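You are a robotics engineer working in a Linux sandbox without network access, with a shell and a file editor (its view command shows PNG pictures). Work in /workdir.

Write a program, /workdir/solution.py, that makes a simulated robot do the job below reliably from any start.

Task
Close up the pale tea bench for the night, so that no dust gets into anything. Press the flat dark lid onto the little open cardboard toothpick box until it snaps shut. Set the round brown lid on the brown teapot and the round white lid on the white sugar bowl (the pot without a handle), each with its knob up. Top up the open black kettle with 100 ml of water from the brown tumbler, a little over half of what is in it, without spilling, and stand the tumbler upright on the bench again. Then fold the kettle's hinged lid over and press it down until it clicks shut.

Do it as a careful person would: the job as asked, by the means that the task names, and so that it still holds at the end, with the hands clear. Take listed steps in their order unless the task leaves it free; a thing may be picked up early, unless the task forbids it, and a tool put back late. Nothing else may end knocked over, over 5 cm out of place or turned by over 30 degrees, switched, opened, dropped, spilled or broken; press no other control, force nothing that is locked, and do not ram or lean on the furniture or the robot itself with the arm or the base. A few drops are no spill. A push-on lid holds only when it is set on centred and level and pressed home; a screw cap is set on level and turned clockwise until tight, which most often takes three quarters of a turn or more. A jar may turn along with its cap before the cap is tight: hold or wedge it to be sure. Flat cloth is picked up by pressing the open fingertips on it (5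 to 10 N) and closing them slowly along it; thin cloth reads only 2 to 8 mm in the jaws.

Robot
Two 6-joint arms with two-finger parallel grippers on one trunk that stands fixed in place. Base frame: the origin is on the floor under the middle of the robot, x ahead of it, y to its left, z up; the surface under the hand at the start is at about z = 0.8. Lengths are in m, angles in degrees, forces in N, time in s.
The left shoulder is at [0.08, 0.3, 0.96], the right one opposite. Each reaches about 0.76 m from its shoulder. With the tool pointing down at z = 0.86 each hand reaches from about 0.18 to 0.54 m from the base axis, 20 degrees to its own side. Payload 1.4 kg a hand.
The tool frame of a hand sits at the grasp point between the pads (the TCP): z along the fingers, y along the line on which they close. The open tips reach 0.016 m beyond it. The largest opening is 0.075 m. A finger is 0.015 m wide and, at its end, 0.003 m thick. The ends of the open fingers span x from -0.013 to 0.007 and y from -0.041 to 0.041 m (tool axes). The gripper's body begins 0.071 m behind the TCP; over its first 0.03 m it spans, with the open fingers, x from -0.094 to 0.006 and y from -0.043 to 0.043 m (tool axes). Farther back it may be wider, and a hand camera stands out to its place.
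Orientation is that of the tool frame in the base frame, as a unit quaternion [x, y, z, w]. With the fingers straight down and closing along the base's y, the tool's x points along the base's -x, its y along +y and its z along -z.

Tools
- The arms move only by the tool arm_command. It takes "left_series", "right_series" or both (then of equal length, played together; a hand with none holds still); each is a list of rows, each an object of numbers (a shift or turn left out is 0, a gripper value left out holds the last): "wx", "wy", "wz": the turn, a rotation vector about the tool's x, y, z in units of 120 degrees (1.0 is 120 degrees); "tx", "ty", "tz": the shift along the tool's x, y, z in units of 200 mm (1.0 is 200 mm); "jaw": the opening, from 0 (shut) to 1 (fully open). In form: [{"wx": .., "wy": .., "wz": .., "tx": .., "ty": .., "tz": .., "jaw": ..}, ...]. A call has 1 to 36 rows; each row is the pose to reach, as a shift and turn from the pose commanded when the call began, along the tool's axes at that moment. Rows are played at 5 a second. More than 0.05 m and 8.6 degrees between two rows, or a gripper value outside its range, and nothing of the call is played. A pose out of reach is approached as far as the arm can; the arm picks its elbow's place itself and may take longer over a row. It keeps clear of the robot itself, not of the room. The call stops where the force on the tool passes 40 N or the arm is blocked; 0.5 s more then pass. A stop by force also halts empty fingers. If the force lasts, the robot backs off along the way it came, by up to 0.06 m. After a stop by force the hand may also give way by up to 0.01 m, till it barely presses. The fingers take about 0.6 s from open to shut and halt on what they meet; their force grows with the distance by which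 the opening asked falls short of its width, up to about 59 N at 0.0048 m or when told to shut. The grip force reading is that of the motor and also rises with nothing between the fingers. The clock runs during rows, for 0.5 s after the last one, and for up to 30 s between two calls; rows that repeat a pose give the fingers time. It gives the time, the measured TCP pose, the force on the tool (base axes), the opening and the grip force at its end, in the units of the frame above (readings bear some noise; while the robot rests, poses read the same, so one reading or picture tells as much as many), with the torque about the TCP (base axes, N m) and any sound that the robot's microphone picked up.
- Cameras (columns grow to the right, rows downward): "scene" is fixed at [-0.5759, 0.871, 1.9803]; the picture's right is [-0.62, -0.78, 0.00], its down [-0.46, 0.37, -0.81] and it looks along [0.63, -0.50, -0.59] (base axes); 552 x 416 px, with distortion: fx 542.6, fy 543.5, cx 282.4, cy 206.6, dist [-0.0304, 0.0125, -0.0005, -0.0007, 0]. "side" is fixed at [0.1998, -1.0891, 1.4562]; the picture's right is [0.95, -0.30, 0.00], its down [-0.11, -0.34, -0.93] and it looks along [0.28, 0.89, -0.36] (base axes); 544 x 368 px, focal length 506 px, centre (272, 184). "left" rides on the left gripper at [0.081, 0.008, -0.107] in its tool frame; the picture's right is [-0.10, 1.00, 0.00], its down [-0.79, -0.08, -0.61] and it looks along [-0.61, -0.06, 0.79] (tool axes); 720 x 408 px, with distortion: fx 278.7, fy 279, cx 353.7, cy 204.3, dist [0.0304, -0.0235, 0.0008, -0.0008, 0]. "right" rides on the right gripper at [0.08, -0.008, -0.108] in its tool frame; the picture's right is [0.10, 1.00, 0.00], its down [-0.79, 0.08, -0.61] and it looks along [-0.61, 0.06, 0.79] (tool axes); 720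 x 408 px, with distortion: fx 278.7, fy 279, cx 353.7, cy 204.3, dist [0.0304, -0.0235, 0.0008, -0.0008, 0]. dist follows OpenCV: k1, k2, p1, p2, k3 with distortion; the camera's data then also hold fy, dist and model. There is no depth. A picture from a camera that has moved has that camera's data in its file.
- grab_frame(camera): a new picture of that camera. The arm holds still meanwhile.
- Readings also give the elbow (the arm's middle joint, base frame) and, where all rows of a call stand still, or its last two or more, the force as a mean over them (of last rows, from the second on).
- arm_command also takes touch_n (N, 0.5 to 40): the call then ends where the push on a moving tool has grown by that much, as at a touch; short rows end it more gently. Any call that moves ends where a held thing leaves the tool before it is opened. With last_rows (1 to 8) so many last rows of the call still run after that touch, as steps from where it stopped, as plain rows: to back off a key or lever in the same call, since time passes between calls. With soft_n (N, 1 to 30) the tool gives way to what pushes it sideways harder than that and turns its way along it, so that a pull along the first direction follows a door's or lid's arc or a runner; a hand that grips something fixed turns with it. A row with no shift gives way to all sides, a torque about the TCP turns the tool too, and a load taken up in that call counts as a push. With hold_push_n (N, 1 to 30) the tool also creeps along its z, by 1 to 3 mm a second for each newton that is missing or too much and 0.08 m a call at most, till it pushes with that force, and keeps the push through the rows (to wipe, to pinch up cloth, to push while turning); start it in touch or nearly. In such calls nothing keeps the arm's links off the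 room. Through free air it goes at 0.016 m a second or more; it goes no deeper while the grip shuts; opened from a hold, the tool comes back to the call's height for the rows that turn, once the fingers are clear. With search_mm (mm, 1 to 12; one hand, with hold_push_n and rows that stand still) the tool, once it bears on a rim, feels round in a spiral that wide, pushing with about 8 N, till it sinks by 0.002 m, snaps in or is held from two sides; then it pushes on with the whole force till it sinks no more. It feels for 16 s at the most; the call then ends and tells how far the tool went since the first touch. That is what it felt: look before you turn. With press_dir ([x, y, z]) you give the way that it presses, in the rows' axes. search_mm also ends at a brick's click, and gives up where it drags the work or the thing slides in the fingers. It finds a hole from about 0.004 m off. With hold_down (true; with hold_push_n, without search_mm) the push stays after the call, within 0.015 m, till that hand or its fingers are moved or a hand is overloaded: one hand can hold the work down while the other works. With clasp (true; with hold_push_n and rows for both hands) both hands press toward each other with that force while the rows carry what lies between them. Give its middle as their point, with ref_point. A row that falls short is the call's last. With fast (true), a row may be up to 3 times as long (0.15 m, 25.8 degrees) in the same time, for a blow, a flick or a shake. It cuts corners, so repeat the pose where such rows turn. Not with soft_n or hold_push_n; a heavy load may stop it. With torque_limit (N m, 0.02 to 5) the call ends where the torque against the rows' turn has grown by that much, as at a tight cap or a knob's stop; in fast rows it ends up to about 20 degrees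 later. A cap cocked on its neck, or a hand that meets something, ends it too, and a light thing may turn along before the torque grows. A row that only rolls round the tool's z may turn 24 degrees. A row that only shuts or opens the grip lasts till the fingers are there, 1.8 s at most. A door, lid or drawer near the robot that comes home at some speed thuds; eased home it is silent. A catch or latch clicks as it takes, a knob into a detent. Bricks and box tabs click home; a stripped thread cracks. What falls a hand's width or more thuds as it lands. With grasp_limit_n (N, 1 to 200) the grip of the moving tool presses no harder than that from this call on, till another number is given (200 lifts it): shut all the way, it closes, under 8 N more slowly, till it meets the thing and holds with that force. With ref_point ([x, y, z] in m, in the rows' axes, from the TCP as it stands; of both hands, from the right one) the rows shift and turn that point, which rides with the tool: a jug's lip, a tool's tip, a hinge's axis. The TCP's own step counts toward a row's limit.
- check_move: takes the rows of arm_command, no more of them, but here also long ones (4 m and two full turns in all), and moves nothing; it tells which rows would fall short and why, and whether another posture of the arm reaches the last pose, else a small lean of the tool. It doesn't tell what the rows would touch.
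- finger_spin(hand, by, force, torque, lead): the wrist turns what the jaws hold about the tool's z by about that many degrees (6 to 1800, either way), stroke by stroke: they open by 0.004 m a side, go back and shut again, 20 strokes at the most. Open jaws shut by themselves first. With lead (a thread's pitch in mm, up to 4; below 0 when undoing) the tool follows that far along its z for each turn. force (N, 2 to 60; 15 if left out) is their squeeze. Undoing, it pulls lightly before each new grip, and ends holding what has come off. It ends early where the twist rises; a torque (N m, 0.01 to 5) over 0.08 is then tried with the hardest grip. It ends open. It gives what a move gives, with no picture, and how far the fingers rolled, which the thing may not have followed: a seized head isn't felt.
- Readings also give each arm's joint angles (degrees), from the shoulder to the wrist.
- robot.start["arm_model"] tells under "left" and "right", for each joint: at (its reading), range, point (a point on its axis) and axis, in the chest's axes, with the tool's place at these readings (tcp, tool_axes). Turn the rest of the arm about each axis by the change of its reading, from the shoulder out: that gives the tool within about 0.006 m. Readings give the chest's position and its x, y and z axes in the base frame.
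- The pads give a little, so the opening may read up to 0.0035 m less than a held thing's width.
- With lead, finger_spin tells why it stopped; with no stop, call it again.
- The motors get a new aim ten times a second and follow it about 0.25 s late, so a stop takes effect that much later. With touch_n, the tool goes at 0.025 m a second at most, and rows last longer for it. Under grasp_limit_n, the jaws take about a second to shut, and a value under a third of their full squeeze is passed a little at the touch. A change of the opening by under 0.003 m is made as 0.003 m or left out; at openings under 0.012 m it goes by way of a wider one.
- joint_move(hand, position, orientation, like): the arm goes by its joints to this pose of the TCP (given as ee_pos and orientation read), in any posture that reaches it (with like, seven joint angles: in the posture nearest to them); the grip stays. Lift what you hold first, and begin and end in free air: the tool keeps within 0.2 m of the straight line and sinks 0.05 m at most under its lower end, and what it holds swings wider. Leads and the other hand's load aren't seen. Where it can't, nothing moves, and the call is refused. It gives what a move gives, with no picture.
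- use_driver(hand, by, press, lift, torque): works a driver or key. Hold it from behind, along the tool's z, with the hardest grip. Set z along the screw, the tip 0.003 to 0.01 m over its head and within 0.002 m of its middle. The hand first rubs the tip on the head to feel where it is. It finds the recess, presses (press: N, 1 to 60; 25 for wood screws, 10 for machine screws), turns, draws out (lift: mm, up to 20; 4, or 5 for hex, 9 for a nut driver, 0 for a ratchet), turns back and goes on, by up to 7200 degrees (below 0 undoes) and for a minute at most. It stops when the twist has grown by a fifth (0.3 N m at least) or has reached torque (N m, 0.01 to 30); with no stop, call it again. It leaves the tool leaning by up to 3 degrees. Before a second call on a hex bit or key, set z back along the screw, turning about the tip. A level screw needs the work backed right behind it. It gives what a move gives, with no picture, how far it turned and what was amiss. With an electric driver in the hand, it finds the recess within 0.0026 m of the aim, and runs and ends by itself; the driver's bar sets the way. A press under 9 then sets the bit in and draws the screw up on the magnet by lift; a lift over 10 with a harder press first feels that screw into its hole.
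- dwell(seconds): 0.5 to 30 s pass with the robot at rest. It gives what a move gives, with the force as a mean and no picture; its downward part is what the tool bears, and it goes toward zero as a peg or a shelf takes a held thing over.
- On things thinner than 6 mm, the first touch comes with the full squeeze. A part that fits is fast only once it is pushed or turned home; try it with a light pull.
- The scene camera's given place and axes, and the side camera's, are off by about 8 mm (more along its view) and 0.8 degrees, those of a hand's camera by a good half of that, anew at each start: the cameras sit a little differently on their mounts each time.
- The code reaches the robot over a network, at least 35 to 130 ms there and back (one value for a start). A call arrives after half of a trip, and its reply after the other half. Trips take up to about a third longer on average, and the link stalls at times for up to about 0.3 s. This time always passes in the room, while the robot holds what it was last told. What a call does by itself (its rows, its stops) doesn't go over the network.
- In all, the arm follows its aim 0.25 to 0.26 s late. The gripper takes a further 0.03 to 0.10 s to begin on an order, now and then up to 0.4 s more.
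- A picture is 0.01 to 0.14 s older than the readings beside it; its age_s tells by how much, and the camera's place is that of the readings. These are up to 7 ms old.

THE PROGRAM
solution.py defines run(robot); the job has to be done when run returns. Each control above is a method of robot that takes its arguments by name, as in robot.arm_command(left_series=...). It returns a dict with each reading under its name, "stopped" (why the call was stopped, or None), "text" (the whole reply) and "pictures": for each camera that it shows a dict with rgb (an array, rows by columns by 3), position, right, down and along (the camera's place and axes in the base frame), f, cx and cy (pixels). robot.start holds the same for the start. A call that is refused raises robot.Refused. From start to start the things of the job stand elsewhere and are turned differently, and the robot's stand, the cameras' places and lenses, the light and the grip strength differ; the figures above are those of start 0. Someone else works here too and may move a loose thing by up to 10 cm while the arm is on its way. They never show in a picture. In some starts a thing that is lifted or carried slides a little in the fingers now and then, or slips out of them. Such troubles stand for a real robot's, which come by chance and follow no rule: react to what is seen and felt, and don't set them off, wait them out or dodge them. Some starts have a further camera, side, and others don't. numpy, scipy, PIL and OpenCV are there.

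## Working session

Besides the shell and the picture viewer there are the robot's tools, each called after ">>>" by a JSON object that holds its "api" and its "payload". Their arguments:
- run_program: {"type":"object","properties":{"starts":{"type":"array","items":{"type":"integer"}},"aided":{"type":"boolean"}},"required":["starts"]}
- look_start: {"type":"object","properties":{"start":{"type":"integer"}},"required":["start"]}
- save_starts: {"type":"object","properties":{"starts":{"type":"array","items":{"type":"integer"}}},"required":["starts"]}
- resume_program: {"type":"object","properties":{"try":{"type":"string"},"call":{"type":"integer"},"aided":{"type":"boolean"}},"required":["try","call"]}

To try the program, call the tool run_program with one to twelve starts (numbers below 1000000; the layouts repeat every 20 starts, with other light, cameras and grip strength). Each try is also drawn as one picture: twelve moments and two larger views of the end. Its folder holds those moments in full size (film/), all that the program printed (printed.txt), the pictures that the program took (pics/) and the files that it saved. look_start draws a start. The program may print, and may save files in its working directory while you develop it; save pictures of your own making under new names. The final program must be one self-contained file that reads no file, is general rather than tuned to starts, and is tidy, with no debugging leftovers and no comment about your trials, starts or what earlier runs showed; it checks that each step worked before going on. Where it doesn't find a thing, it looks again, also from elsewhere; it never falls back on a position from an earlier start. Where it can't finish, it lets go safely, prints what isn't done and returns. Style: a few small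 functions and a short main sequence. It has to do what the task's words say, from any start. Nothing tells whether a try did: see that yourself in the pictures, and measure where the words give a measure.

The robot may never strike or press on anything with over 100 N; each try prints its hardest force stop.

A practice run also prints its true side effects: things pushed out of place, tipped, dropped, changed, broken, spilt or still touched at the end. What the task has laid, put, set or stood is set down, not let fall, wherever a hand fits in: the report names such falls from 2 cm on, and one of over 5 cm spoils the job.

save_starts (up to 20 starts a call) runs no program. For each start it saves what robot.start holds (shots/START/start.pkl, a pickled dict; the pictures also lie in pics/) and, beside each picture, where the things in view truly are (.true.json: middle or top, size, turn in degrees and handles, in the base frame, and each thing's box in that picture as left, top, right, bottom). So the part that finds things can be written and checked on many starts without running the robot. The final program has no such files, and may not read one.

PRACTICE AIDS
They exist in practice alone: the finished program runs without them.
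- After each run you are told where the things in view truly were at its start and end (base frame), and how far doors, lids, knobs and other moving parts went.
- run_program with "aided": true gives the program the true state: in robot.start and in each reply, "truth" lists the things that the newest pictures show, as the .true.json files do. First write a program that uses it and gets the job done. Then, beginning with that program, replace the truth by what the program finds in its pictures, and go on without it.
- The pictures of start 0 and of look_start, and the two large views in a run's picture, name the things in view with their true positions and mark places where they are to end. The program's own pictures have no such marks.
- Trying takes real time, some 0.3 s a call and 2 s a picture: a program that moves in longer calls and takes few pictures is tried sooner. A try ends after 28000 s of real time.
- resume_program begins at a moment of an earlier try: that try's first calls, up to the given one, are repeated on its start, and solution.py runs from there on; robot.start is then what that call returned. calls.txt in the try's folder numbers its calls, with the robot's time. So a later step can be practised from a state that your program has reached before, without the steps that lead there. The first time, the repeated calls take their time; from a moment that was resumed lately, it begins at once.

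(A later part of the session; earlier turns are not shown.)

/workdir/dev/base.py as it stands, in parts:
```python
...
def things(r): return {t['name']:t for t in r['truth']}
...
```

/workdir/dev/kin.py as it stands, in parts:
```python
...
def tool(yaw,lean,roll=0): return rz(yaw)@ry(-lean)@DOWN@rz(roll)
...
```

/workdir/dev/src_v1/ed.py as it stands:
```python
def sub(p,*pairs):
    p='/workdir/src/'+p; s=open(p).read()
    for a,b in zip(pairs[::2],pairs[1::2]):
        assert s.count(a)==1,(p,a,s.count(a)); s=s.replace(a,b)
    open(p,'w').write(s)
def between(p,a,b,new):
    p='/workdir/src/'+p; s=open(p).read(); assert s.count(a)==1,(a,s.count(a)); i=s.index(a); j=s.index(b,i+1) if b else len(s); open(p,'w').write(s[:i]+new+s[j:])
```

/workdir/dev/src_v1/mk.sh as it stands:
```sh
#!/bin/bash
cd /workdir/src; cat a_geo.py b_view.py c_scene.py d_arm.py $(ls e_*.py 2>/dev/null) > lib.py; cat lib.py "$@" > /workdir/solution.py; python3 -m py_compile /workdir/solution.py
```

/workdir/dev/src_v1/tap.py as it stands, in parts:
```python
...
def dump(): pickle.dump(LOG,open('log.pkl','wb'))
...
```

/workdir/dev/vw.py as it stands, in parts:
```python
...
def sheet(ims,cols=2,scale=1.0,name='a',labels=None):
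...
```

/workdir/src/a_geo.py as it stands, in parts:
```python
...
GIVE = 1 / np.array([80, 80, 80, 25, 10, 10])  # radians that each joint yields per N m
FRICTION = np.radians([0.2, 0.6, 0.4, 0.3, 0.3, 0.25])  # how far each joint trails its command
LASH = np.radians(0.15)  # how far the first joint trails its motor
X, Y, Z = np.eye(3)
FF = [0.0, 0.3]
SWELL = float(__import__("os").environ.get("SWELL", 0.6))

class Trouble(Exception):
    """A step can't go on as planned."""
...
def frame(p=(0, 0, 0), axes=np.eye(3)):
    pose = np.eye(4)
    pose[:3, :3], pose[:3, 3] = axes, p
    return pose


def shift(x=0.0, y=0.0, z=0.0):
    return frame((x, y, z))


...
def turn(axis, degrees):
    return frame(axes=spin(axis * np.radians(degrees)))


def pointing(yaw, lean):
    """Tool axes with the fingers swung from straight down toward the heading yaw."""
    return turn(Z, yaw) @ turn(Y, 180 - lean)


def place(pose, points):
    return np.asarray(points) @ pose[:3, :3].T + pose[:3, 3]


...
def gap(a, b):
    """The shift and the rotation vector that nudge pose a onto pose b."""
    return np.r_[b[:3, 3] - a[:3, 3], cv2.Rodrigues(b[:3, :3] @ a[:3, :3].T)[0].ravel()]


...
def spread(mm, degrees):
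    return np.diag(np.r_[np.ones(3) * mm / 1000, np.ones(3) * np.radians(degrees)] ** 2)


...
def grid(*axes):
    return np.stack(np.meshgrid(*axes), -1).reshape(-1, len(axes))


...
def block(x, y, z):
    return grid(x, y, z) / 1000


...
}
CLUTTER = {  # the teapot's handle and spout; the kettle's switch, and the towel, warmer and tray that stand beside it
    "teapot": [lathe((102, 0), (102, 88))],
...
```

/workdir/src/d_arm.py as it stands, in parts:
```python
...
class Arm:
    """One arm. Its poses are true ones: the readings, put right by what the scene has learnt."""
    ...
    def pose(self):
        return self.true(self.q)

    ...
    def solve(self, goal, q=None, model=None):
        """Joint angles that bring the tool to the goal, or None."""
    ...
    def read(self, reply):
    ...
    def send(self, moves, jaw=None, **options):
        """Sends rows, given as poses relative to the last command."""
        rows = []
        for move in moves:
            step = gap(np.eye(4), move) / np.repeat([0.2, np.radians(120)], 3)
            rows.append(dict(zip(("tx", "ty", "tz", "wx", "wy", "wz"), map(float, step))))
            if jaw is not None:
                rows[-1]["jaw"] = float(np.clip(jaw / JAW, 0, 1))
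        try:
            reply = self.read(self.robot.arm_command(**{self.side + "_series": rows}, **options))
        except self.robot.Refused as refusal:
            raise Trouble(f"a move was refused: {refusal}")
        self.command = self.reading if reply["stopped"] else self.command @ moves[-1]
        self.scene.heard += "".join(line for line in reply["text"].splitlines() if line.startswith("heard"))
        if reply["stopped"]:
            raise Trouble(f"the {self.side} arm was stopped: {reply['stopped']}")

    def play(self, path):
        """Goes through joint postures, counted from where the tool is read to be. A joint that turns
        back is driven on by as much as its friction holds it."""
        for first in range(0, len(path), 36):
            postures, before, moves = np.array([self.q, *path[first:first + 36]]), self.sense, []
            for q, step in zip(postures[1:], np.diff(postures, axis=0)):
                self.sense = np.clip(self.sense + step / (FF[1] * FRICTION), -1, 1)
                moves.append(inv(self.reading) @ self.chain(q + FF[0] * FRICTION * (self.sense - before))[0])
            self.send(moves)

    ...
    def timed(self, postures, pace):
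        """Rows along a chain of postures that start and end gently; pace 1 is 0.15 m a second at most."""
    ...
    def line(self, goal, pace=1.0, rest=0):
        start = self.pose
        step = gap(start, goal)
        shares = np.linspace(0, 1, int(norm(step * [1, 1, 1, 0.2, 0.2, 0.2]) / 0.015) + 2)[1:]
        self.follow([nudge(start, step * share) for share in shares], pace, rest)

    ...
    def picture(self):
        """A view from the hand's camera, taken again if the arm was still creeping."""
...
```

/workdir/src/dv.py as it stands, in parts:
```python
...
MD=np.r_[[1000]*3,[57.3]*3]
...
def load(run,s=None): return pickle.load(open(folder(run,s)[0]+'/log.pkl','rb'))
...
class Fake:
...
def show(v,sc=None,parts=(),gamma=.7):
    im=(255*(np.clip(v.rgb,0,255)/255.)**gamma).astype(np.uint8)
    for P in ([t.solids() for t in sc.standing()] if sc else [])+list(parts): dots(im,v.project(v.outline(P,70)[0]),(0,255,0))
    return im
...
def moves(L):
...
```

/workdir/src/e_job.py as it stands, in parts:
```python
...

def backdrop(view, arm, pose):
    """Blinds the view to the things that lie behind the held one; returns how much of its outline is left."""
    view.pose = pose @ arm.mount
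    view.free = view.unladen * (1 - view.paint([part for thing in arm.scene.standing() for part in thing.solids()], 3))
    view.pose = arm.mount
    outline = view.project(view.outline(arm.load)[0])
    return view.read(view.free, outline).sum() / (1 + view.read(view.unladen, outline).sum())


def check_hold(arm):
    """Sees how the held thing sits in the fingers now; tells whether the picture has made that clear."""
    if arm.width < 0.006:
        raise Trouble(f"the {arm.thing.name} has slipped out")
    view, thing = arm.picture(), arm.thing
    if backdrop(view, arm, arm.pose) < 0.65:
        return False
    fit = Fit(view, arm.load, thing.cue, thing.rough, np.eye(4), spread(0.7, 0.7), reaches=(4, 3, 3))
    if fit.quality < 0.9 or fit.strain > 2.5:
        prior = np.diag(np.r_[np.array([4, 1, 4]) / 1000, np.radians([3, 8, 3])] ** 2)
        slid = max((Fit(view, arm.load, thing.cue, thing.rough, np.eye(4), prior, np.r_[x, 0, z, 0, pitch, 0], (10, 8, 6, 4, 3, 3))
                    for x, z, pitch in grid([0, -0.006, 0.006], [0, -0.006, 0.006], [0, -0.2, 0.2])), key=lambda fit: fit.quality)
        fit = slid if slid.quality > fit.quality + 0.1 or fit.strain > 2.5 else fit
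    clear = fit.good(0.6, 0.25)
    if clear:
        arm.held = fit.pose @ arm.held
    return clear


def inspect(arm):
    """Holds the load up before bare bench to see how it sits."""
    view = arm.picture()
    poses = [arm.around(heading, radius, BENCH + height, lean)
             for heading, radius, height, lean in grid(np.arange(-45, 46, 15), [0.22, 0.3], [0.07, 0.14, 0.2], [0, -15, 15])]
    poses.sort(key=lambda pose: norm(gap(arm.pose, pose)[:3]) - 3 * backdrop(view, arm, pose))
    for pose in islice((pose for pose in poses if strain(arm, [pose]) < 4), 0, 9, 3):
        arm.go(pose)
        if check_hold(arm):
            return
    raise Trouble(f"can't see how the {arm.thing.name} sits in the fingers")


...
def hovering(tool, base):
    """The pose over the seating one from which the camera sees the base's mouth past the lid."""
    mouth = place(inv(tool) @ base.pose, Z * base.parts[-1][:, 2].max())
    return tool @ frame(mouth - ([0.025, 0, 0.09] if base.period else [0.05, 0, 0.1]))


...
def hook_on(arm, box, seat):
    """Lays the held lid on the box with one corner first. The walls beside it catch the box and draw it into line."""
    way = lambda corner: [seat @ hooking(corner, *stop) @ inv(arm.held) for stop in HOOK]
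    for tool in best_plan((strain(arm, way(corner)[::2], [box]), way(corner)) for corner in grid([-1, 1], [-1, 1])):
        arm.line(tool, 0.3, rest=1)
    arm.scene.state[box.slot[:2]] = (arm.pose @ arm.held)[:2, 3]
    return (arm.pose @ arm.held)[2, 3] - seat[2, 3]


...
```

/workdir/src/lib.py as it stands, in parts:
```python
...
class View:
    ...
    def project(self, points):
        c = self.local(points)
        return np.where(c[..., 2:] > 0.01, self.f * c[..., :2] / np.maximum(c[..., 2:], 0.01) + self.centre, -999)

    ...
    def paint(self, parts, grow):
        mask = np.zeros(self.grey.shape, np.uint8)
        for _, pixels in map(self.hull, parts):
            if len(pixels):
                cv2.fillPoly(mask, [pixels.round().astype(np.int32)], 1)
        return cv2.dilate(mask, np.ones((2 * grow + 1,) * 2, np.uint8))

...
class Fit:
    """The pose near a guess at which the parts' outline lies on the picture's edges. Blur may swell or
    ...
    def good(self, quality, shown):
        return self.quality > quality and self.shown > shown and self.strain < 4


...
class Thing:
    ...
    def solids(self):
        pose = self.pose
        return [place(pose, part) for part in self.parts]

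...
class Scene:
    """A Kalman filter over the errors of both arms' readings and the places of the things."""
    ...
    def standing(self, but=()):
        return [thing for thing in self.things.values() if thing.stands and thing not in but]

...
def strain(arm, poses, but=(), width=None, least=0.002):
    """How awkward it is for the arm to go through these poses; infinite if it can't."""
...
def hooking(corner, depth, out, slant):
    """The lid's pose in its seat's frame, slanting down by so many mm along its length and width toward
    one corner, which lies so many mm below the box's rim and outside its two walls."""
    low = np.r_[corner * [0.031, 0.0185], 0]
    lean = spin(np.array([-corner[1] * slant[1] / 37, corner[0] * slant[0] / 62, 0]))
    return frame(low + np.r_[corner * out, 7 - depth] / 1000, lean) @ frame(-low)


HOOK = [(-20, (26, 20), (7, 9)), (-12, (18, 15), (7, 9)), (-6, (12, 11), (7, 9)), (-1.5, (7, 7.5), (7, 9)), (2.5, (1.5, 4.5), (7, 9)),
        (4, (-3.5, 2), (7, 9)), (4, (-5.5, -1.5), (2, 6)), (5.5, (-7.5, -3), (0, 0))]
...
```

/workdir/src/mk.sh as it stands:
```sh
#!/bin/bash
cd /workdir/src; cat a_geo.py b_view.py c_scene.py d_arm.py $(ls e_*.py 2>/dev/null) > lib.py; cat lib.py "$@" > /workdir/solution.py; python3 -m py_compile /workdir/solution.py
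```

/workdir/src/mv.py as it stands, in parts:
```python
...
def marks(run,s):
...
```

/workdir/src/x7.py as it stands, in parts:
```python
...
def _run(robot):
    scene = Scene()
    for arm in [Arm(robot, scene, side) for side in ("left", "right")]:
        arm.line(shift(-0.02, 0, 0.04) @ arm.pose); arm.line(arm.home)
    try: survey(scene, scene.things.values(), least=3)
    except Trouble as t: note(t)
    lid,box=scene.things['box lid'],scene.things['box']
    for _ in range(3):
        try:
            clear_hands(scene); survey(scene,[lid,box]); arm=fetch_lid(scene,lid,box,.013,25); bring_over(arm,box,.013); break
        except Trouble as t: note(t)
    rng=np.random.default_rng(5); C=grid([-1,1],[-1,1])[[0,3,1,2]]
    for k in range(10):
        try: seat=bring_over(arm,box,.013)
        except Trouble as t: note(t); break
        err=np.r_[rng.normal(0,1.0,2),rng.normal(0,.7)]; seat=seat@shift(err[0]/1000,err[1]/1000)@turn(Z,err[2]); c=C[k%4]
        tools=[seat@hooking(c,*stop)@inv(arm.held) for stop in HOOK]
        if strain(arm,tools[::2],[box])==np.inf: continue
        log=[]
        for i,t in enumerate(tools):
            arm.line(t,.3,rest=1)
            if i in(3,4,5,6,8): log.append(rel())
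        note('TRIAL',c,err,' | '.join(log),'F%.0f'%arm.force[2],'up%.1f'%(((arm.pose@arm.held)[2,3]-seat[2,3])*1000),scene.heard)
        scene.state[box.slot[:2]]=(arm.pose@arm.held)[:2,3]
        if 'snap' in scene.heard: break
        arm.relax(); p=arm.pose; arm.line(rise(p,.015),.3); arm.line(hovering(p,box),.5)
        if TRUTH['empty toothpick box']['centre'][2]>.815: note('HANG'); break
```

>>> {"api": "run_program", "payload": {"starts": [7,16], "aided": true}}

```text
start 7: the program crashed; ended at 92 s after 49 calls; force stops 0; side effects: none; picture: runs/028_start7/film.png
truly, at the start (base frame, m): empty toothpick box middle [0.355, 0.043, 0.81], turned -153.0 degrees; teapot lid middle [0.35, -0.208, 0.816], turned 177.0 degrees; brown teapot middle [0.536, -0.255, 0.847], turned -38.0 degrees; sugar bowl lid middle [0.341, -0.078, 0.818], turned 84.0 degrees; sugar bowl middle [0.53, -0.07, 0.832], turned 90.0 degrees; smoked tumbler middle [0.53, 0.28, 0.865], turned 90.0 degrees; kettle middle [0.59, 0.087, 0.914], turned -90.0 degrees; kettle lid middle [0.591, 0.065, 1.072], turned to 82.0 degrees (shut 0.0, open 82.0); white guest towel middle [0.424, 0.34, 0.812], its own corners [[0.478, 0.278, 0.803], [0.481, 0.283, 0.809], [0.503, 0.297, 0.807], [0.479, 0.276, 0.819]], 29% lying open; toothpick box lid middle [0.38, 0.18, 0.804], turned 90.0 degrees; blue teacup middle [0.45, -0.55, 0.836], turned -140.0 degrees; kettle switch middle [0.493, 0.063, 0.838], turned to 0.0 degrees (shut 0.0, open 14.0); kettle base middle [0.59, 0.118, 0.811], turned -90.0 degrees; towel warmer switch middle [0.538, 0.54, 0.834], turned to -7.0 degrees (shut -7.0, open 7.0); tea tray middle [0.49, -0.64, 0.825], turned 90.0 degrees; tea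 strainer middle [0.76, -0.4, 0.824], turned 98.0 degrees
truly, at the end (base frame, m): empty toothpick box middle [0.355, 0.043, 0.81], turned -153.0 degrees; teapot lid middle [0.35, -0.208, 0.816], turned 177.0 degrees; brown teapot middle [0.536, -0.255, 0.847], turned -38.0 degrees; sugar bowl lid middle [0.341, -0.078, 0.818], turned 84.0 degrees; sugar bowl middle [0.53, -0.07, 0.832], turned 90.0 degrees; smoked tumbler middle [0.53, 0.28, 0.865], turned 90.0 degrees; kettle middle [0.59, 0.087, 0.914], turned -90.0 degrees; kettle lid middle [0.591, 0.065, 1.072], turned to 82.0 degrees (shut 0.0, open 82.0); kettle switch middle [0.493, 0.063, 0.838], turned to 0.0 degrees (shut 0.0, open 14.0); toothpick box lid middle [0.38, 0.18, 0.804], turned 90.0 degrees; kettle base middle [0.59, 0.118, 0.811], turned -90.0 degrees; white guest towel middle [0.424, 0.34, 0.812], its own corners [[0.478, 0.278, 0.803], [0.481, 0.283, 0.809], [0.503, 0.297, 0.807], [0.479, 0.276, 0.819]], 29% lying open; blue teacup middle [0.45, -0.55, 0.836], turned -140.0 degrees; kettle base cord middle [0.786, 0.244, 0.827]
truly, parts that move: kettle lid turns from 0 (shut) to 82 (open) degrees: 82 at the start, 82 to 82 on the way, 82 at the end; kettle switch turns from 0 (shut) to 14 (open) degrees: 0 at the start, 0 to 0 on the way, 0 at the end; towel warmer switch turns from -7 (shut) to 7 (open) degrees: -7 at the start, -7 to -7 on the way, -7 at the end; dial turns from 0 (shut) to 355 (open) degrees: 0 at the start, 0 to 0 on the way, 0 at the end
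Traceback (most recent call last):
  File "solution.py", line 1280, in run
    try: _run(ROBOT)
         ~~~~^^^^^^^
  File "solution.py", line 1291, in _run
    a.line(seat@shift(.02,0,.08)@inv(held))
    ~~~~~~^^^^^^^^^^^^^^^^^^^^^^^^^^^^^^^^^
  File "solution.py", line 617, in line
    self.follow([nudge(start, step * share) for share in shares], pace, rest)
    ~~~~~~~~~~~^^^^^^^^^^^^^^^^^^^^^^^^^^^^^^^^^^^^^^^^^^^^^^^^^^^^^^^^^^^^^^
  File "solution.py", line 610, in follow
    raise Trouble(f"a pose is out of the {self.side} arm's reach")
<run_path>.Trouble: a pose is out of the left arm's reach

start 16: the program crashed; ended at 92 s after 49 calls; force stops 0; side effects: none; picture: runs/028_start16/film.png
truly, at the start (base frame, m): empty toothpick box middle [0.441, 0.213, 0.81], turned -89.0 degrees; teapot lid middle [0.34, -0.209, 0.816], turned -66.0 degrees; brown teapot middle [0.544, -0.264, 0.847], turned -22.0 degrees; sugar bowl lid middle [0.412, -0.033, 0.818], turned -118.0 degrees; sugar bowl middle [0.56, -0.1, 0.832], turned 180.0 degrees; smoked tumbler middle [0.53, 0.33, 0.865], turned 90.0 degrees; kettle middle [0.59, 0.137, 0.914], turned -90.0 degrees; tea bench top [0.53, -0.1, 0.8], turned 90.0 degrees; kettle lid middle [0.591, 0.115, 1.072], turned to 82.0 degrees (shut 0.0, open 82.0); toothpick box lid middle [0.38, 0.23, 0.804], turned 90.0 degrees; white guest towel middle [0.424, 0.39, 0.812], its own corners [[0.478, 0.328, 0.803], [0.481, 0.333, 0.809], [0.503, 0.347, 0.807], [0.479, 0.326, 0.819]], 29% lying open; blue teacup middle [0.45, -0.5, 0.836], turned -140.0 degrees; kettle switch middle [0.493, 0.113, 0.838], turned to 0.0 degrees (shut 0.0, open 14.0); kettle base middle [0.59, 0.168, 0.811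], turned -90.0 degrees; tea tray middle [0.49, -0.59, 0.825], turned 90.0 degrees; towel warmer switch middle [0.538, 0.59, 0.834], turned to -7.0 degrees (shut -7.0, open 7.0)
truly, at the end (base frame, m): empty toothpick box middle [0.441, 0.213, 0.81], turned -89.0 degrees; teapot lid middle [0.34, -0.209, 0.816], turned -66.0 degrees; brown teapot middle [0.544, -0.264, 0.847], turned -22.0 degrees; sugar bowl lid middle [0.412, -0.033, 0.818], turned -118.0 degrees; sugar bowl middle [0.56, -0.1, 0.832], turned 180.0 degrees; smoked tumbler middle [0.53, 0.33, 0.865], turned 90.0 degrees; kettle middle [0.59, 0.137, 0.914], turned -90.0 degrees; tea bench top [0.53, -0.1, 0.8], turned 90.0 degrees; kettle lid middle [0.591, 0.115, 1.072], turned to 82.0 degrees (shut 0.0, open 82.0); kettle switch middle [0.493, 0.113, 0.838], turned to 0.0 degrees (shut 0.0, open 14.0); toothpick box lid middle [0.38, 0.23, 0.804], turned 90.0 degrees; kettle base middle [0.59, 0.168, 0.811], turned -90.0 degrees; white guest towel middle [0.424, 0.39, 0.812], its own corners [[0.478, 0.328, 0.803], [0.481, 0.333, 0.809], [0.503, 0.347, 0.807], [0.479, 0.326, 0.819]], 29% lying open; blue teacup middle [0.45, -0.5, 0.836], turned -140.0 degrees; tea tray middle [0.49, -0.59, 0.825], turned 90.0 degrees; dial middle [0.77, -0.11, 0.848], turned to 0.0 degrees (shut 0.0, open 355.0)
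truly, parts that move: kettle lid turns from 0 (shut) to 82 (open) degrees: 82 at the start, 82 to 82 on the way, 82 at the end; kettle switch turns from 0 (shut) to 14 (open) degrees: 0 at the start, 0 to 0 on the way, 0 at the end; towel warmer switch turns from -7 (shut) to 7 (open) degrees: -7 at the start, -7 to -7 on the way, -7 at the end; dial turns from 0 (shut) to 355 (open) degrees: 0 at the start, 0 to 0 on the way, 0 at the end
Traceback (most recent call last):
  File "solution.py", line 1280, in run
    try: _run(ROBOT)
         ~~~~^^^^^^^
  File "solution.py", line 1291, in _run
    a.line(seat@shift(.02,0,.08)@inv(held))
    ~~~~~~^^^^^^^^^^^^^^^^^^^^^^^^^^^^^^^^^
  File "solution.py", line 617, in line
    self.follow([nudge(start, step * share) for share in shares], pace, rest)
    ~~~~~~~~~~~^^^^^^^^^^^^^^^^^^^^^^^^^^^^^^^^^^^^^^^^^^^^^^^^^^^^^^^^^^^^^^
  File "solution.py", line 610, in follow
    raise Trouble(f"a pose is out of the {self.side} arm's reach")
<run_path>.Trouble: a pose is out of the left arm's reach
```

```bash
cd /workdir/src; export OMP_NUM_THREADS=1; cat > x9.py <<'EOF'

def cases(a):
    rng=np.random.default_rng(1); out=[]
    while len(out)<8:
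        seat=shift(rng.uniform(.33,.43),rng.uniform(0.03,.15),.88)@turn(Z,rng.uniform(-70,40)); held=inv(shift(z=.003)@pointing(0,15)@shift(z=-.016)); c=grid([-1,1],[-1,1])[len(out)%4]
        if strain(a,[seat@shift(.02,0,.08)@inv(held)]+[seat@hooking(c,*stop)@inv(held) for stop in HOOK])<9: out.append((seat,held,c))
    return out
def _run(robot):
    scene=Scene(); arms=[Arm(robot,scene,s) for s in('left','right')]; a=arms[0]; R=[]
    for b in arms: b.line(shift(-0.02,0,0.06)@b.pose); b.line(b.home)
    for k,(seat,held,c) in enumerate(cases(a)):
        for v,(ff,rest) in enumerate([((0,.3),1),((0,.3),3),((.8,.3),1),((.8,.3),3),((1.1,.3),2)]):
            FF[:]=ff
            a.play(a.timed([a.q,a.solve(seat@shift(.02,0,.08)@inv(held))],1))
            for i,stop in enumerate(HOOK):
                t=seat@hooking(c,*stop)@inv(held); a.line(t,.3,rest=rest)
                low=np.r_[c*[.031,.0185],0]
                e=(place(inv(seat)@a.pose@held,low)-place(inv(seat)@t@held,low))*1000
                R.append((k,v,i,*(e*[*c,1]),norm(gap(a.pose,t)[3:])*57.3))
            pickle.dump(np.array(R),open('R.pkl','wb'))
EOF
./mk.sh tap.py x9.py; python3 - <<'EOF'
from dv import *
exec(open('x9.py').read())
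L=load(28,7); sc=Scene(); arms=[Arm(Fake(L[0][2]),sc,s) for s in('left','right')]
arms[1].q=arms[1].solve(arms[1].home)
for s,h,c in cases(arms[0]): print(s[:2,3]*1000,c)
EOF
```

```text
[381.2 144.1] [-1 -1]
[332.8 120.4] [ 1 -1]
[363.  124.6] [-1  1]
[375.3  46.1] [1 1]
[350.3  61.5] [-1 -1]
[426.2 117. ] [ 1 -1]
[357.7  49.3] [-1  1]
[381.6  43.9] [1 1]
```

>>> {"api": "run_program", "payload": {"starts": [3,12], "aided": true}}

```text
start 3: the program ran to its end; ended at 683 s after 364 calls; force stops 0; side effects: none; picture: runs/029_start3/film.png
truly, at the start (base frame, m): empty toothpick box middle [0.47, -0.017, 0.81], turned -122.0 degrees; teapot lid middle [0.482, -0.357, 0.816], turned -21.0 degrees; brown teapot middle [0.671, -0.33, 0.847], turned 21.0 degrees; sugar bowl lid middle [0.475, -0.146, 0.818], turned -66.0 degrees; sugar bowl middle [0.676, -0.146, 0.832], turned -154.0 degrees; smoked tumbler middle [0.63, 0.23, 0.865], turned 90.0 degrees; kettle middle [0.69, 0.037, 0.914], turned -90.0 degrees; tea bench top [0.63, -0.2, 0.8], turned 90.0 degrees; kettle lid middle [0.691, 0.015, 1.072], turned to 82.0 degrees (shut 0.0, open 82.0); white guest towel middle [0.524, 0.29, 0.812], its own corners [[0.578, 0.228, 0.803], [0.581, 0.233, 0.809], [0.603, 0.247, 0.807], [0.579, 0.226, 0.819]], 29% lying open; toothpick box lid middle [0.48, 0.13, 0.804], turned 90.0 degrees; blue teacup middle [0.55, -0.6, 0.836], turned -140.0 degrees; kettle switch middle [0.593, 0.013, 0.838], turned to 0.0 degrees (shut 0.0, open 14.0); kettle base middle [0.69, 0.068, 0.811], turned -90.0 degrees; towel chest top drawer middle [0.615, 0.56, 0.646], slid to 0.0 (shut 0.0, open 0.37); towel warmer door middle [0.637, 0.639, 0.999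], turned to 0.0 degrees (shut 0.0, open 110.0)
truly, at the end (base frame, m): empty toothpick box middle [0.47, -0.017, 0.81], turned -122.0 degrees; teapot lid middle [0.482, -0.357, 0.816], turned -21.0 degrees; brown teapot middle [0.671, -0.33, 0.847], turned 21.0 degrees; sugar bowl lid middle [0.475, -0.146, 0.818], turned -66.0 degrees; sugar bowl middle [0.676, -0.146, 0.832], turned -154.0 degrees; smoked tumbler middle [0.63, 0.23, 0.865], turned 90.0 degrees; kettle middle [0.69, 0.037, 0.914], turned -90.0 degrees; tea bench top [0.63, -0.2, 0.8], turned 90.0 degrees; kettle lid middle [0.691, 0.015, 1.072], turned to 82.0 degrees (shut 0.0, open 82.0); toothpick box lid middle [0.48, 0.13, 0.804], turned 90.0 degrees; kettle switch middle [0.593, 0.013, 0.838], turned to 0.0 degrees (shut 0.0, open 14.0); white guest towel middle [0.524, 0.29, 0.812], its own corners [[0.578, 0.228, 0.803], [0.581, 0.233, 0.809], [0.603, 0.247, 0.807], [0.579, 0.226, 0.819]], 29% lying open; kettle base middle [0.69, 0.068, 0.811], turned -90.0 degrees
truly, parts that move: kettle lid turns from 0 (shut) to 82 (open) degrees: 82 at the start, 82 to 82 on the way, 82 at the end; kettle switch turns from 0 (shut) to 14 (open) degrees: 0 at the start, 0 to 0 on the way, 0 at the end; towel chest top drawer slides from 0 (shut) to 370 (open) mm: 0 at the start, 0 to 0 on the way, 0 at the end; towel warmer door turns from 0 (shut) to 110 (open) degrees: 0 at the start, 0 to 0 on the way, 0 at the end

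start 12: the program ran to its end; ended at 681 s after 364 calls; force stops 0; side effects: none; picture: runs/029_start12/film.png
truly, at the start (base frame, m): empty toothpick box middle [0.287, 0.19, 0.81], turned -155.0 degrees; teapot lid middle [0.32, -0.063, 0.816], turned 103.0 degrees; brown teapot middle [0.465, -0.219, 0.847], turned -7.0 degrees; sugar bowl lid middle [0.345, 0.086, 0.818], turned -155.0 degrees; sugar bowl middle [0.48, 0.03, 0.832], turned 90.0 degrees; smoked tumbler middle [0.48, 0.38, 0.865], turned 90.0 degrees; kettle middle [0.54, 0.187, 0.914], turned -90.0 degrees; tea bench top [0.48, -0.05, 0.8], turned 90.0 degrees; kettle lid middle [0.541, 0.165, 1.072], turned to 82.0 degrees (shut 0.0, open 82.0); toothpick box lid middle [0.33, 0.28, 0.804], turned 90.0 degrees; blue teacup middle [0.4, -0.45, 0.836], turned -140.0 degrees; white guest towel middle [0.374, 0.44, 0.812], its own corners [[0.428, 0.378, 0.803], [0.431, 0.383, 0.809], [0.453, 0.397, 0.807], [0.429, 0.376, 0.819]], 29% lying open; kettle switch middle [0.443, 0.163, 0.838], turned to 0.0 degrees (shut 0.0, open 14.0); tea tray middle [0.44, -0.54, 0.825], turned 90.0 degrees; kettle base middle [0.54, 0.218, 0.811], turned -90.0 degrees; teaspoon middle [0.51, -0.55, 0.816], turned 95.0 degrees
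truly, at the end (base frame, m): empty toothpick box middle [0.287, 0.19, 0.81], turned -155.0 degrees; teapot lid middle [0.32, -0.063, 0.816], turned 103.0 degrees; brown teapot middle [0.465, -0.219, 0.847], turned -7.0 degrees; sugar bowl lid middle [0.345, 0.086, 0.818], turned -155.0 degrees; sugar bowl middle [0.48, 0.03, 0.832], turned 90.0 degrees; smoked tumbler middle [0.48, 0.38, 0.865], turned 90.0 degrees; kettle middle [0.54, 0.187, 0.914], turned -90.0 degrees; tea bench top [0.48, -0.05, 0.8], turned 90.0 degrees; kettle lid middle [0.541, 0.215, 1.015], turned to -0.0 degrees (shut 0.0, open 82.0); kettle switch middle [0.443, 0.163, 0.838], turned to 0.0 degrees (shut 0.0, open 14.0); toothpick box lid middle [0.33, 0.28, 0.804], turned 90.0 degrees; kettle base middle [0.54, 0.218, 0.811], turned -90.0 degrees; blue teacup middle [0.4, -0.45, 0.836], turned -140.0 degrees; tea tray middle [0.44, -0.54, 0.825], turned 90.0 degrees; dial middle [0.72, -0.06, 0.848], turned to 0.0 degrees (shut 0.0, open 355.0); steeping timer middle [0.72, -0.06, 0.817], turned -90.0 degrees
truly, parts that move: kettle lid turns from 0 (shut) to 82 (open) degrees: 82 at the start, -0 to 82 on the way, -0 at the end; kettle switch turns from 0 (shut) to 14 (open) degrees: 0 at the start, 0 to 0 on the way, 0 at the end; dial turns from 0 (shut) to 355 (open) degrees: 0 at the start, 0 to 0 on the way, 0 at the end
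```

```bash
cd /workdir/src; python3 - <<'EOF'
import pickle,numpy as np
np.set_printoptions(precision=1,suppress=True,linewidth=200)
for s in (3,12):
    R=pickle.load(open(f'/workdir/runs/029_start{s}/R.pkl','rb'))
    for v in range(5):
        r=R[R[:,1]==v]; print(s,v,*[np.sqrt((r[r[:,2]==i,3:6]**2).mean(0)) for i in range(8)],'deg %.1f'%r[r[:,2]>3,6].mean(), 'zmean',np.array([r[r[:,2]==i,5].mean() for i in range(8)]))
EOF
```

```text
3 0 [2.1 1.7 5. ] [1.8 2.7 5.6] [1.6 2.4 2.6] [0.6 1.4 1.6] [1.  1.1 1.3] [0.5 0.6 0.6] [1.5 1.7 1.3] [0.5 0.5 2.3] deg 0.4 zmean [ 1.3 -1.2 -1.  -0.2 -1.  -0.1  1.1  0.7]
3 1 [1.8 2.  1.9] [1.7 3.4 4.8] [1.4 1.6 2.1] [0.8 1.7 0.9] [0.8 1.2 0.9] [0.5 0.7 0.9] [2.  1.3 0.6] [0.4 0.6 2.3] deg 0.4 zmean [-0.2 -0.6 -1.1 -0.2 -0.1 -0.4  0.   1.3]
3 2 [1.7 1.3 2.6] [1.5 1.9 2.4] [0.9 1.5 0.9] [1.1 0.8 0.8] [0.8 0.9 0.6] [0.7 1.  0.6] [1.3 1.  0.8] [0.3 0.7 1. ] deg 0.3 zmean [ 1.3 -1.8 -0.2  0.   0.1 -0.1  0.3  0.6]
3 3 [2.3 1.4 1.7] [1.8 1.7 2.4] [0.6 0.8 0.7] [0.6 1.3 0.7] [0.5 0.6 0.6] [0.7 0.7 0.5] [0.9 1.  1. ] [0.7 0.4 0.9] deg 0.3 zmean [ 1.  -1.5 -0.2 -0.4  0.1 -0.1  0.8  0.3]
3 4 [2.  0.9 2. ] [2.  1.4 2. ] [0.9 1.1 0.9] [0.5 0.7 0.5] [0.6 0.8 0.4] [0.5 0.7 0.6] [0.6 0.9 1. ] [0.6 0.6 0.9] deg 0.3 zmean [ 1.4 -1.8 -0.2  0.1  0.2 -0.2  0.7  0.3]
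12 0 [1.9 1.3 5.2] [2.5 2.6 3.6] [2.3 1.9 3.3] [1.8 1.7 2.3] [0.9 1.  0.7] [0.6 0.5 0.8] [1.5 1.5 1.1] [0.8 0.6 1.7] deg 0.4 zmean [ 1.9 -0.8 -1.2 -1.3  0.2 -0.5  0.9  0.8]
12 1 [1.7 2.  3.3] [2.5 3.3 4.6] [1.9 0.9 2.8] [1.2 1.9 1.2] [1.4 0.8 1.2] [0.7 1.  2.2] [1.7 1.6 1.3] [0.9 0.4 1.9] deg 0.4 zmean [ 0.6 -0.  -1.5  0.1 -0.5 -1.1  0.5  1. ]
12 2 [0.7 0.9 3. ] [1.1 1.7 2.2] [0.7 0.5 0.7] [0.7 1.  0.8] [0.6 0.7 1.2] [0.7 0.4 0.6] [0.5 0.5 0.6] [0.7 0.9 1.1] deg 0.3 zmean [ 1.7 -1.5 -0.2 -0.   0.2 -0.   0.1  0.7]
12 3 [1.1 0.9 2.3] [1.3 1.6 2.4] [0.8 0.9 1.1] [1.  0.9 0.4] [0.5 0.5 0.6] [0.7 0.5 0.8] [0.6 0.9 1. ] [0.9 0.6 1.3] deg 0.3 zmean [ 1.4 -2.  -0.3  0.2  0.3 -0.2  0.5  0.7]
12 4 [1.3 0.9 2.4] [1.  1.4 2.4] [1.  0.8 0.7] [1.3 1.1 1.1] [0.5 0.3 1.1] [0.7 0.7 1. ] [1.1 0.6 0.9] [1.  0.7 0.9] deg 0.3 zmean [ 1.9 -2.2  0.3  0.2  0.3 -0.3  0.5  0.6]
```

```bash
cd /workdir/src; export OMP_NUM_THREADS=1; cat > /tmp/p.py <<'EOF'
from ed import *
sub('a_geo.py','FF = [0.0, 0.3]\n','')
sub('d_arm.py','(FF[1] * FRICTION)','(0.3 * FRICTION)','FF[0] * FRICTION','FRICTION',
'''        self.command = self.reading if reply["stopped"] else self.command @ moves[-1]
''','''        self.command = self.command @ moves[-1]
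''','''        if reply["stopped"]:
''','''        if reply["stopped"]:
            self.command, self.sense = self.reading, np.zeros(6)
''')
between('e_job.py','def backdrop(','def inspect(','''def backdrop(view, arm, pose):
    """Blinds the view wherever there is no bare bench behind the held thing; returns how much of its outline is left."""
    view.pose = pose @ arm.mount
    bench = view.paint([place(arm.scene.things["kettle"].pose, BARE)], 0)
    view.free = view.unladen * bench * (1 - view.paint([part for thing in arm.scene.standing() for part in thing.solids()], 3))
    view.pose = arm.mount
    outline = view.project(view.outline(arm.load)[0])
    return view.read(view.free, outline).sum() / (1 + view.read(view.unladen, outline).sum())


def check_hold(arm):
    """Sees how the held thing sits in the fingers now; tells whether the picture has made that clear."""
    if arm.width < 0.006:
        raise Trouble(f"the {arm.thing.name} has slipped out")
    view, thing = arm.picture(), arm.thing
    bare = backdrop(view, arm, arm.pose)
    fit = Fit(view, arm.load, thing.cue, thing.rough, np.eye(4), spread(0.7, 0.7), reaches=(4, 3, 3))
    if fit.quality < 0.9 or fit.strain > 2.5 or bare < 0.5:
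        if bare < 0.75:
            return False
        prior = np.diag(np.r_[np.array([4, 1, 4]) / 1000, np.radians([3, 8, 3])] ** 2)
        slid = max((Fit(view, arm.load, thing.cue, thing.rough, np.eye(4), prior, np.r_[x, 0, z, 0, pitch, 0], (10, 8, 6, 4, 3, 3))
                    for x, z, pitch in grid([0, -0.006, 0.006], [0, -0.006, 0.006], [0, -0.2, 0.2])), key=lambda fit: fit.quality)
        fit = slid if slid.quality > fit.quality + 0.1 or fit.strain > 2.5 else fit
    clear = fit.good(0.6, 0.2)
    if clear:
        arm.held = fit.pose @ arm.held
    return clear


''')
sub('a_geo.py','''CLUTTER = {''','''BARE = block(np.linspace(-160, 540, 15), np.linspace(-272, 150, 9), [0])  # the plain part of the bench, in the kettle's frame
CLUTTER = {''')
sub('e_job.py','''    return tool @ frame(mouth - ([0.025, 0, 0.09] if base.period else [0.05, 0, 0.1]))''',
'''    aside = 0.025 + 0.008 * abs(tool[:3, 0] @ base.pose[:3, 0])
    return tool @ frame(mouth - ([aside, 0, 0.09] if base.period else [0.05, 0, 0.1]))''',
'way(corner)[::2]','way(corner)[1::2]')
EOF
PYTHONPATH=. python3 /tmp/p.py; sed -i 's/if i in(3,4,5,6,8)/if i>2/; s/tools\[::2\]/tools[1::2]/' x7.py; ./mk.sh tap.py x7.py; python3 - <<'EOF'
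from mv import *
ims=[]
for run,s,ps in [(26,5,(12,)),(24,6,(22,28)),(24,4,(5,))]:
  for n,sc,a,T in marks(run,s):
    if a.bench_colour is None: a.picture()
    if n in ps:
        v=a.picture(); im=show(v,sc,gamma=.6); b=v.paint([place(sc.things['kettle'].pose,BARE)],0); im[b==0]//=2; ims.append(im)
sheet(ims,2)
EOF
```

```text
(no output)
```

View /workdir/view/a.png

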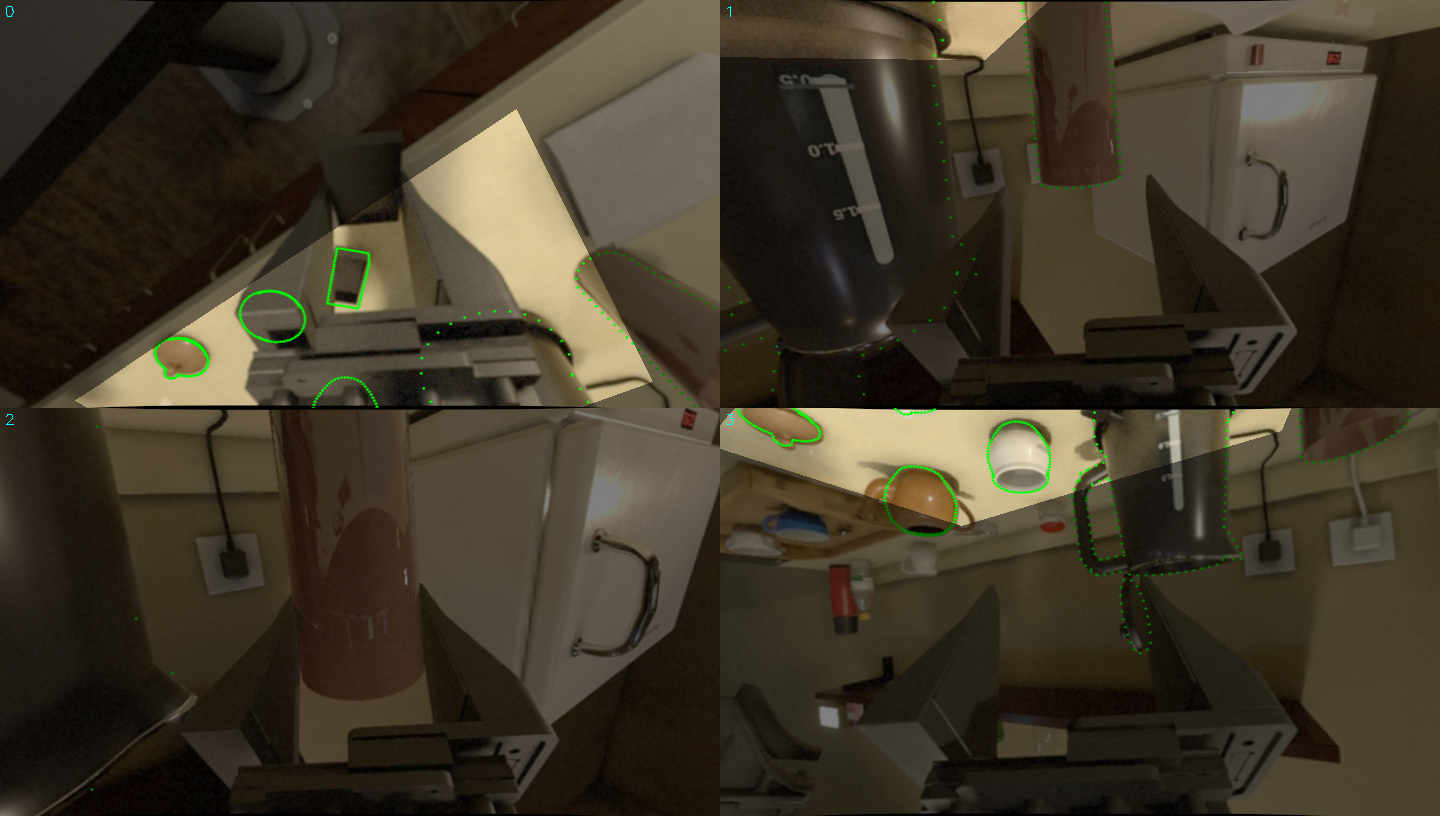

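```bash
cd /workdir/src; export OMP_NUM_THREADS=1; cat > /tmp/p.py <<'EOF'
from ed import *
sub('a_geo.py','''BARE = block(np.linspace(-160, 540, 15), np.linspace(-272, 150, 9), [0])  # the plain part of the bench, in the kettle's frame
''','''DROP = block(np.linspace(-900, 900, 61), np.linspace(-1175, -275, 31), [0])  # beyond the bench's front edge, in the kettle's frame
''')
sub('e_job.py','''    """Blinds the view wherever there is no bare bench behind the held thing; returns how much of its outline is left."""
    view.pose = pose @ arm.mount
    bench = view.paint([place(arm.scene.things["kettle"].pose, BARE)], 0)
    view.free = view.unladen * bench * (1 - view.paint([part for thing in arm.scene.standing() for part in thing.solids()], 3))
''','''    """Blinds the view to the floor and the things that lie behind the held one; returns how much of its outline is left."""
    view.pose = pose @ arm.mount
    behind = [part for thing in arm.scene.standing() for part in thing.solids()] + [place(arm.scene.things["kettle"].pose, DROP)]
    view.free = view.unladen * (1 - view.paint(behind, 3))
''')
EOF
PYTHONPATH=. python3 /tmp/p.py; ./mk.sh tap.py x7.py; python3 - <<'EOF'
from mv import *
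for run,s in [(26,5),(24,6),(24,4),(24,5)]:
  prev=None
  for n,sc,a,T in marks(run,s):
    if a.bench_colour is None: a.picture()
    if a.thing:
        h=a.held; b=backdrop(a.picture(),a,a.pose); r=check_hold(a); print('%d%s:%.2f%s'%(n,a.thing.name[:2],b,'+%.0f'%norm(gap(h,a.held)*MD) if r else '-'),end=' ')
  print()
EOF
```

```text
9bo:0.54+1 10bo:0.54+1 11bo:0.54+1 12bo:0.24- 13bo:0.64+0 14bo:0.64+0 15bo:0.65+0 16bo:0.65+0 17bo:0.63- 18bo:0.64- 19bo:0.64- 20bo:0.27- 21bo:0.66+0 22bo:0.66- 23bo:0.64+0 24bo:0.64+0 25bo:0.64+0 26bo:0.29- 27bo:0.65+0 28bo:0.63+0 
9bo:0.92+2 10bo:0.92+2 13te:0.99+1 14te:0.99+1 17su:0.99+1 18su:0.99+1 19su:0.99+1 20su:0.99+1 24tu:0.98+0 25tu:0.82+0 26tu:0.74- 27tu:0.73+0 28tu:0.98+0 
9bo:0.47- 10bo:0.47- 11bo:0.47- 12bo:0.99+1 13bo:0.48- 14bo:0.49- 15bo:0.45- 18te:0.99+3 19te:0.99+2 22su:0.99+1 23su:0.99+1 27tu:0.98+0 28tu:0.74- 29tu:0.70- 30tu:0.72+0 31tu:0.98+0 
9bo:0.62+1 10bo:0.76+1 13te:0.99+1 14te:0.99+1 19su:0.60- 20su:0.59- 21su:0.59- 22su:0.42- 23su:0.60- 24su:0.60- 25su:0.58- 26su:0.58- 27su:0.58- 28su:0.47- 29su:0.59- 30su:0.59- 34tu:0.98+0 40tu:0.98+0 41tu:0.87+0 42tu:0.72- 43tu:0.75+0 44tu:0.98+0 
```

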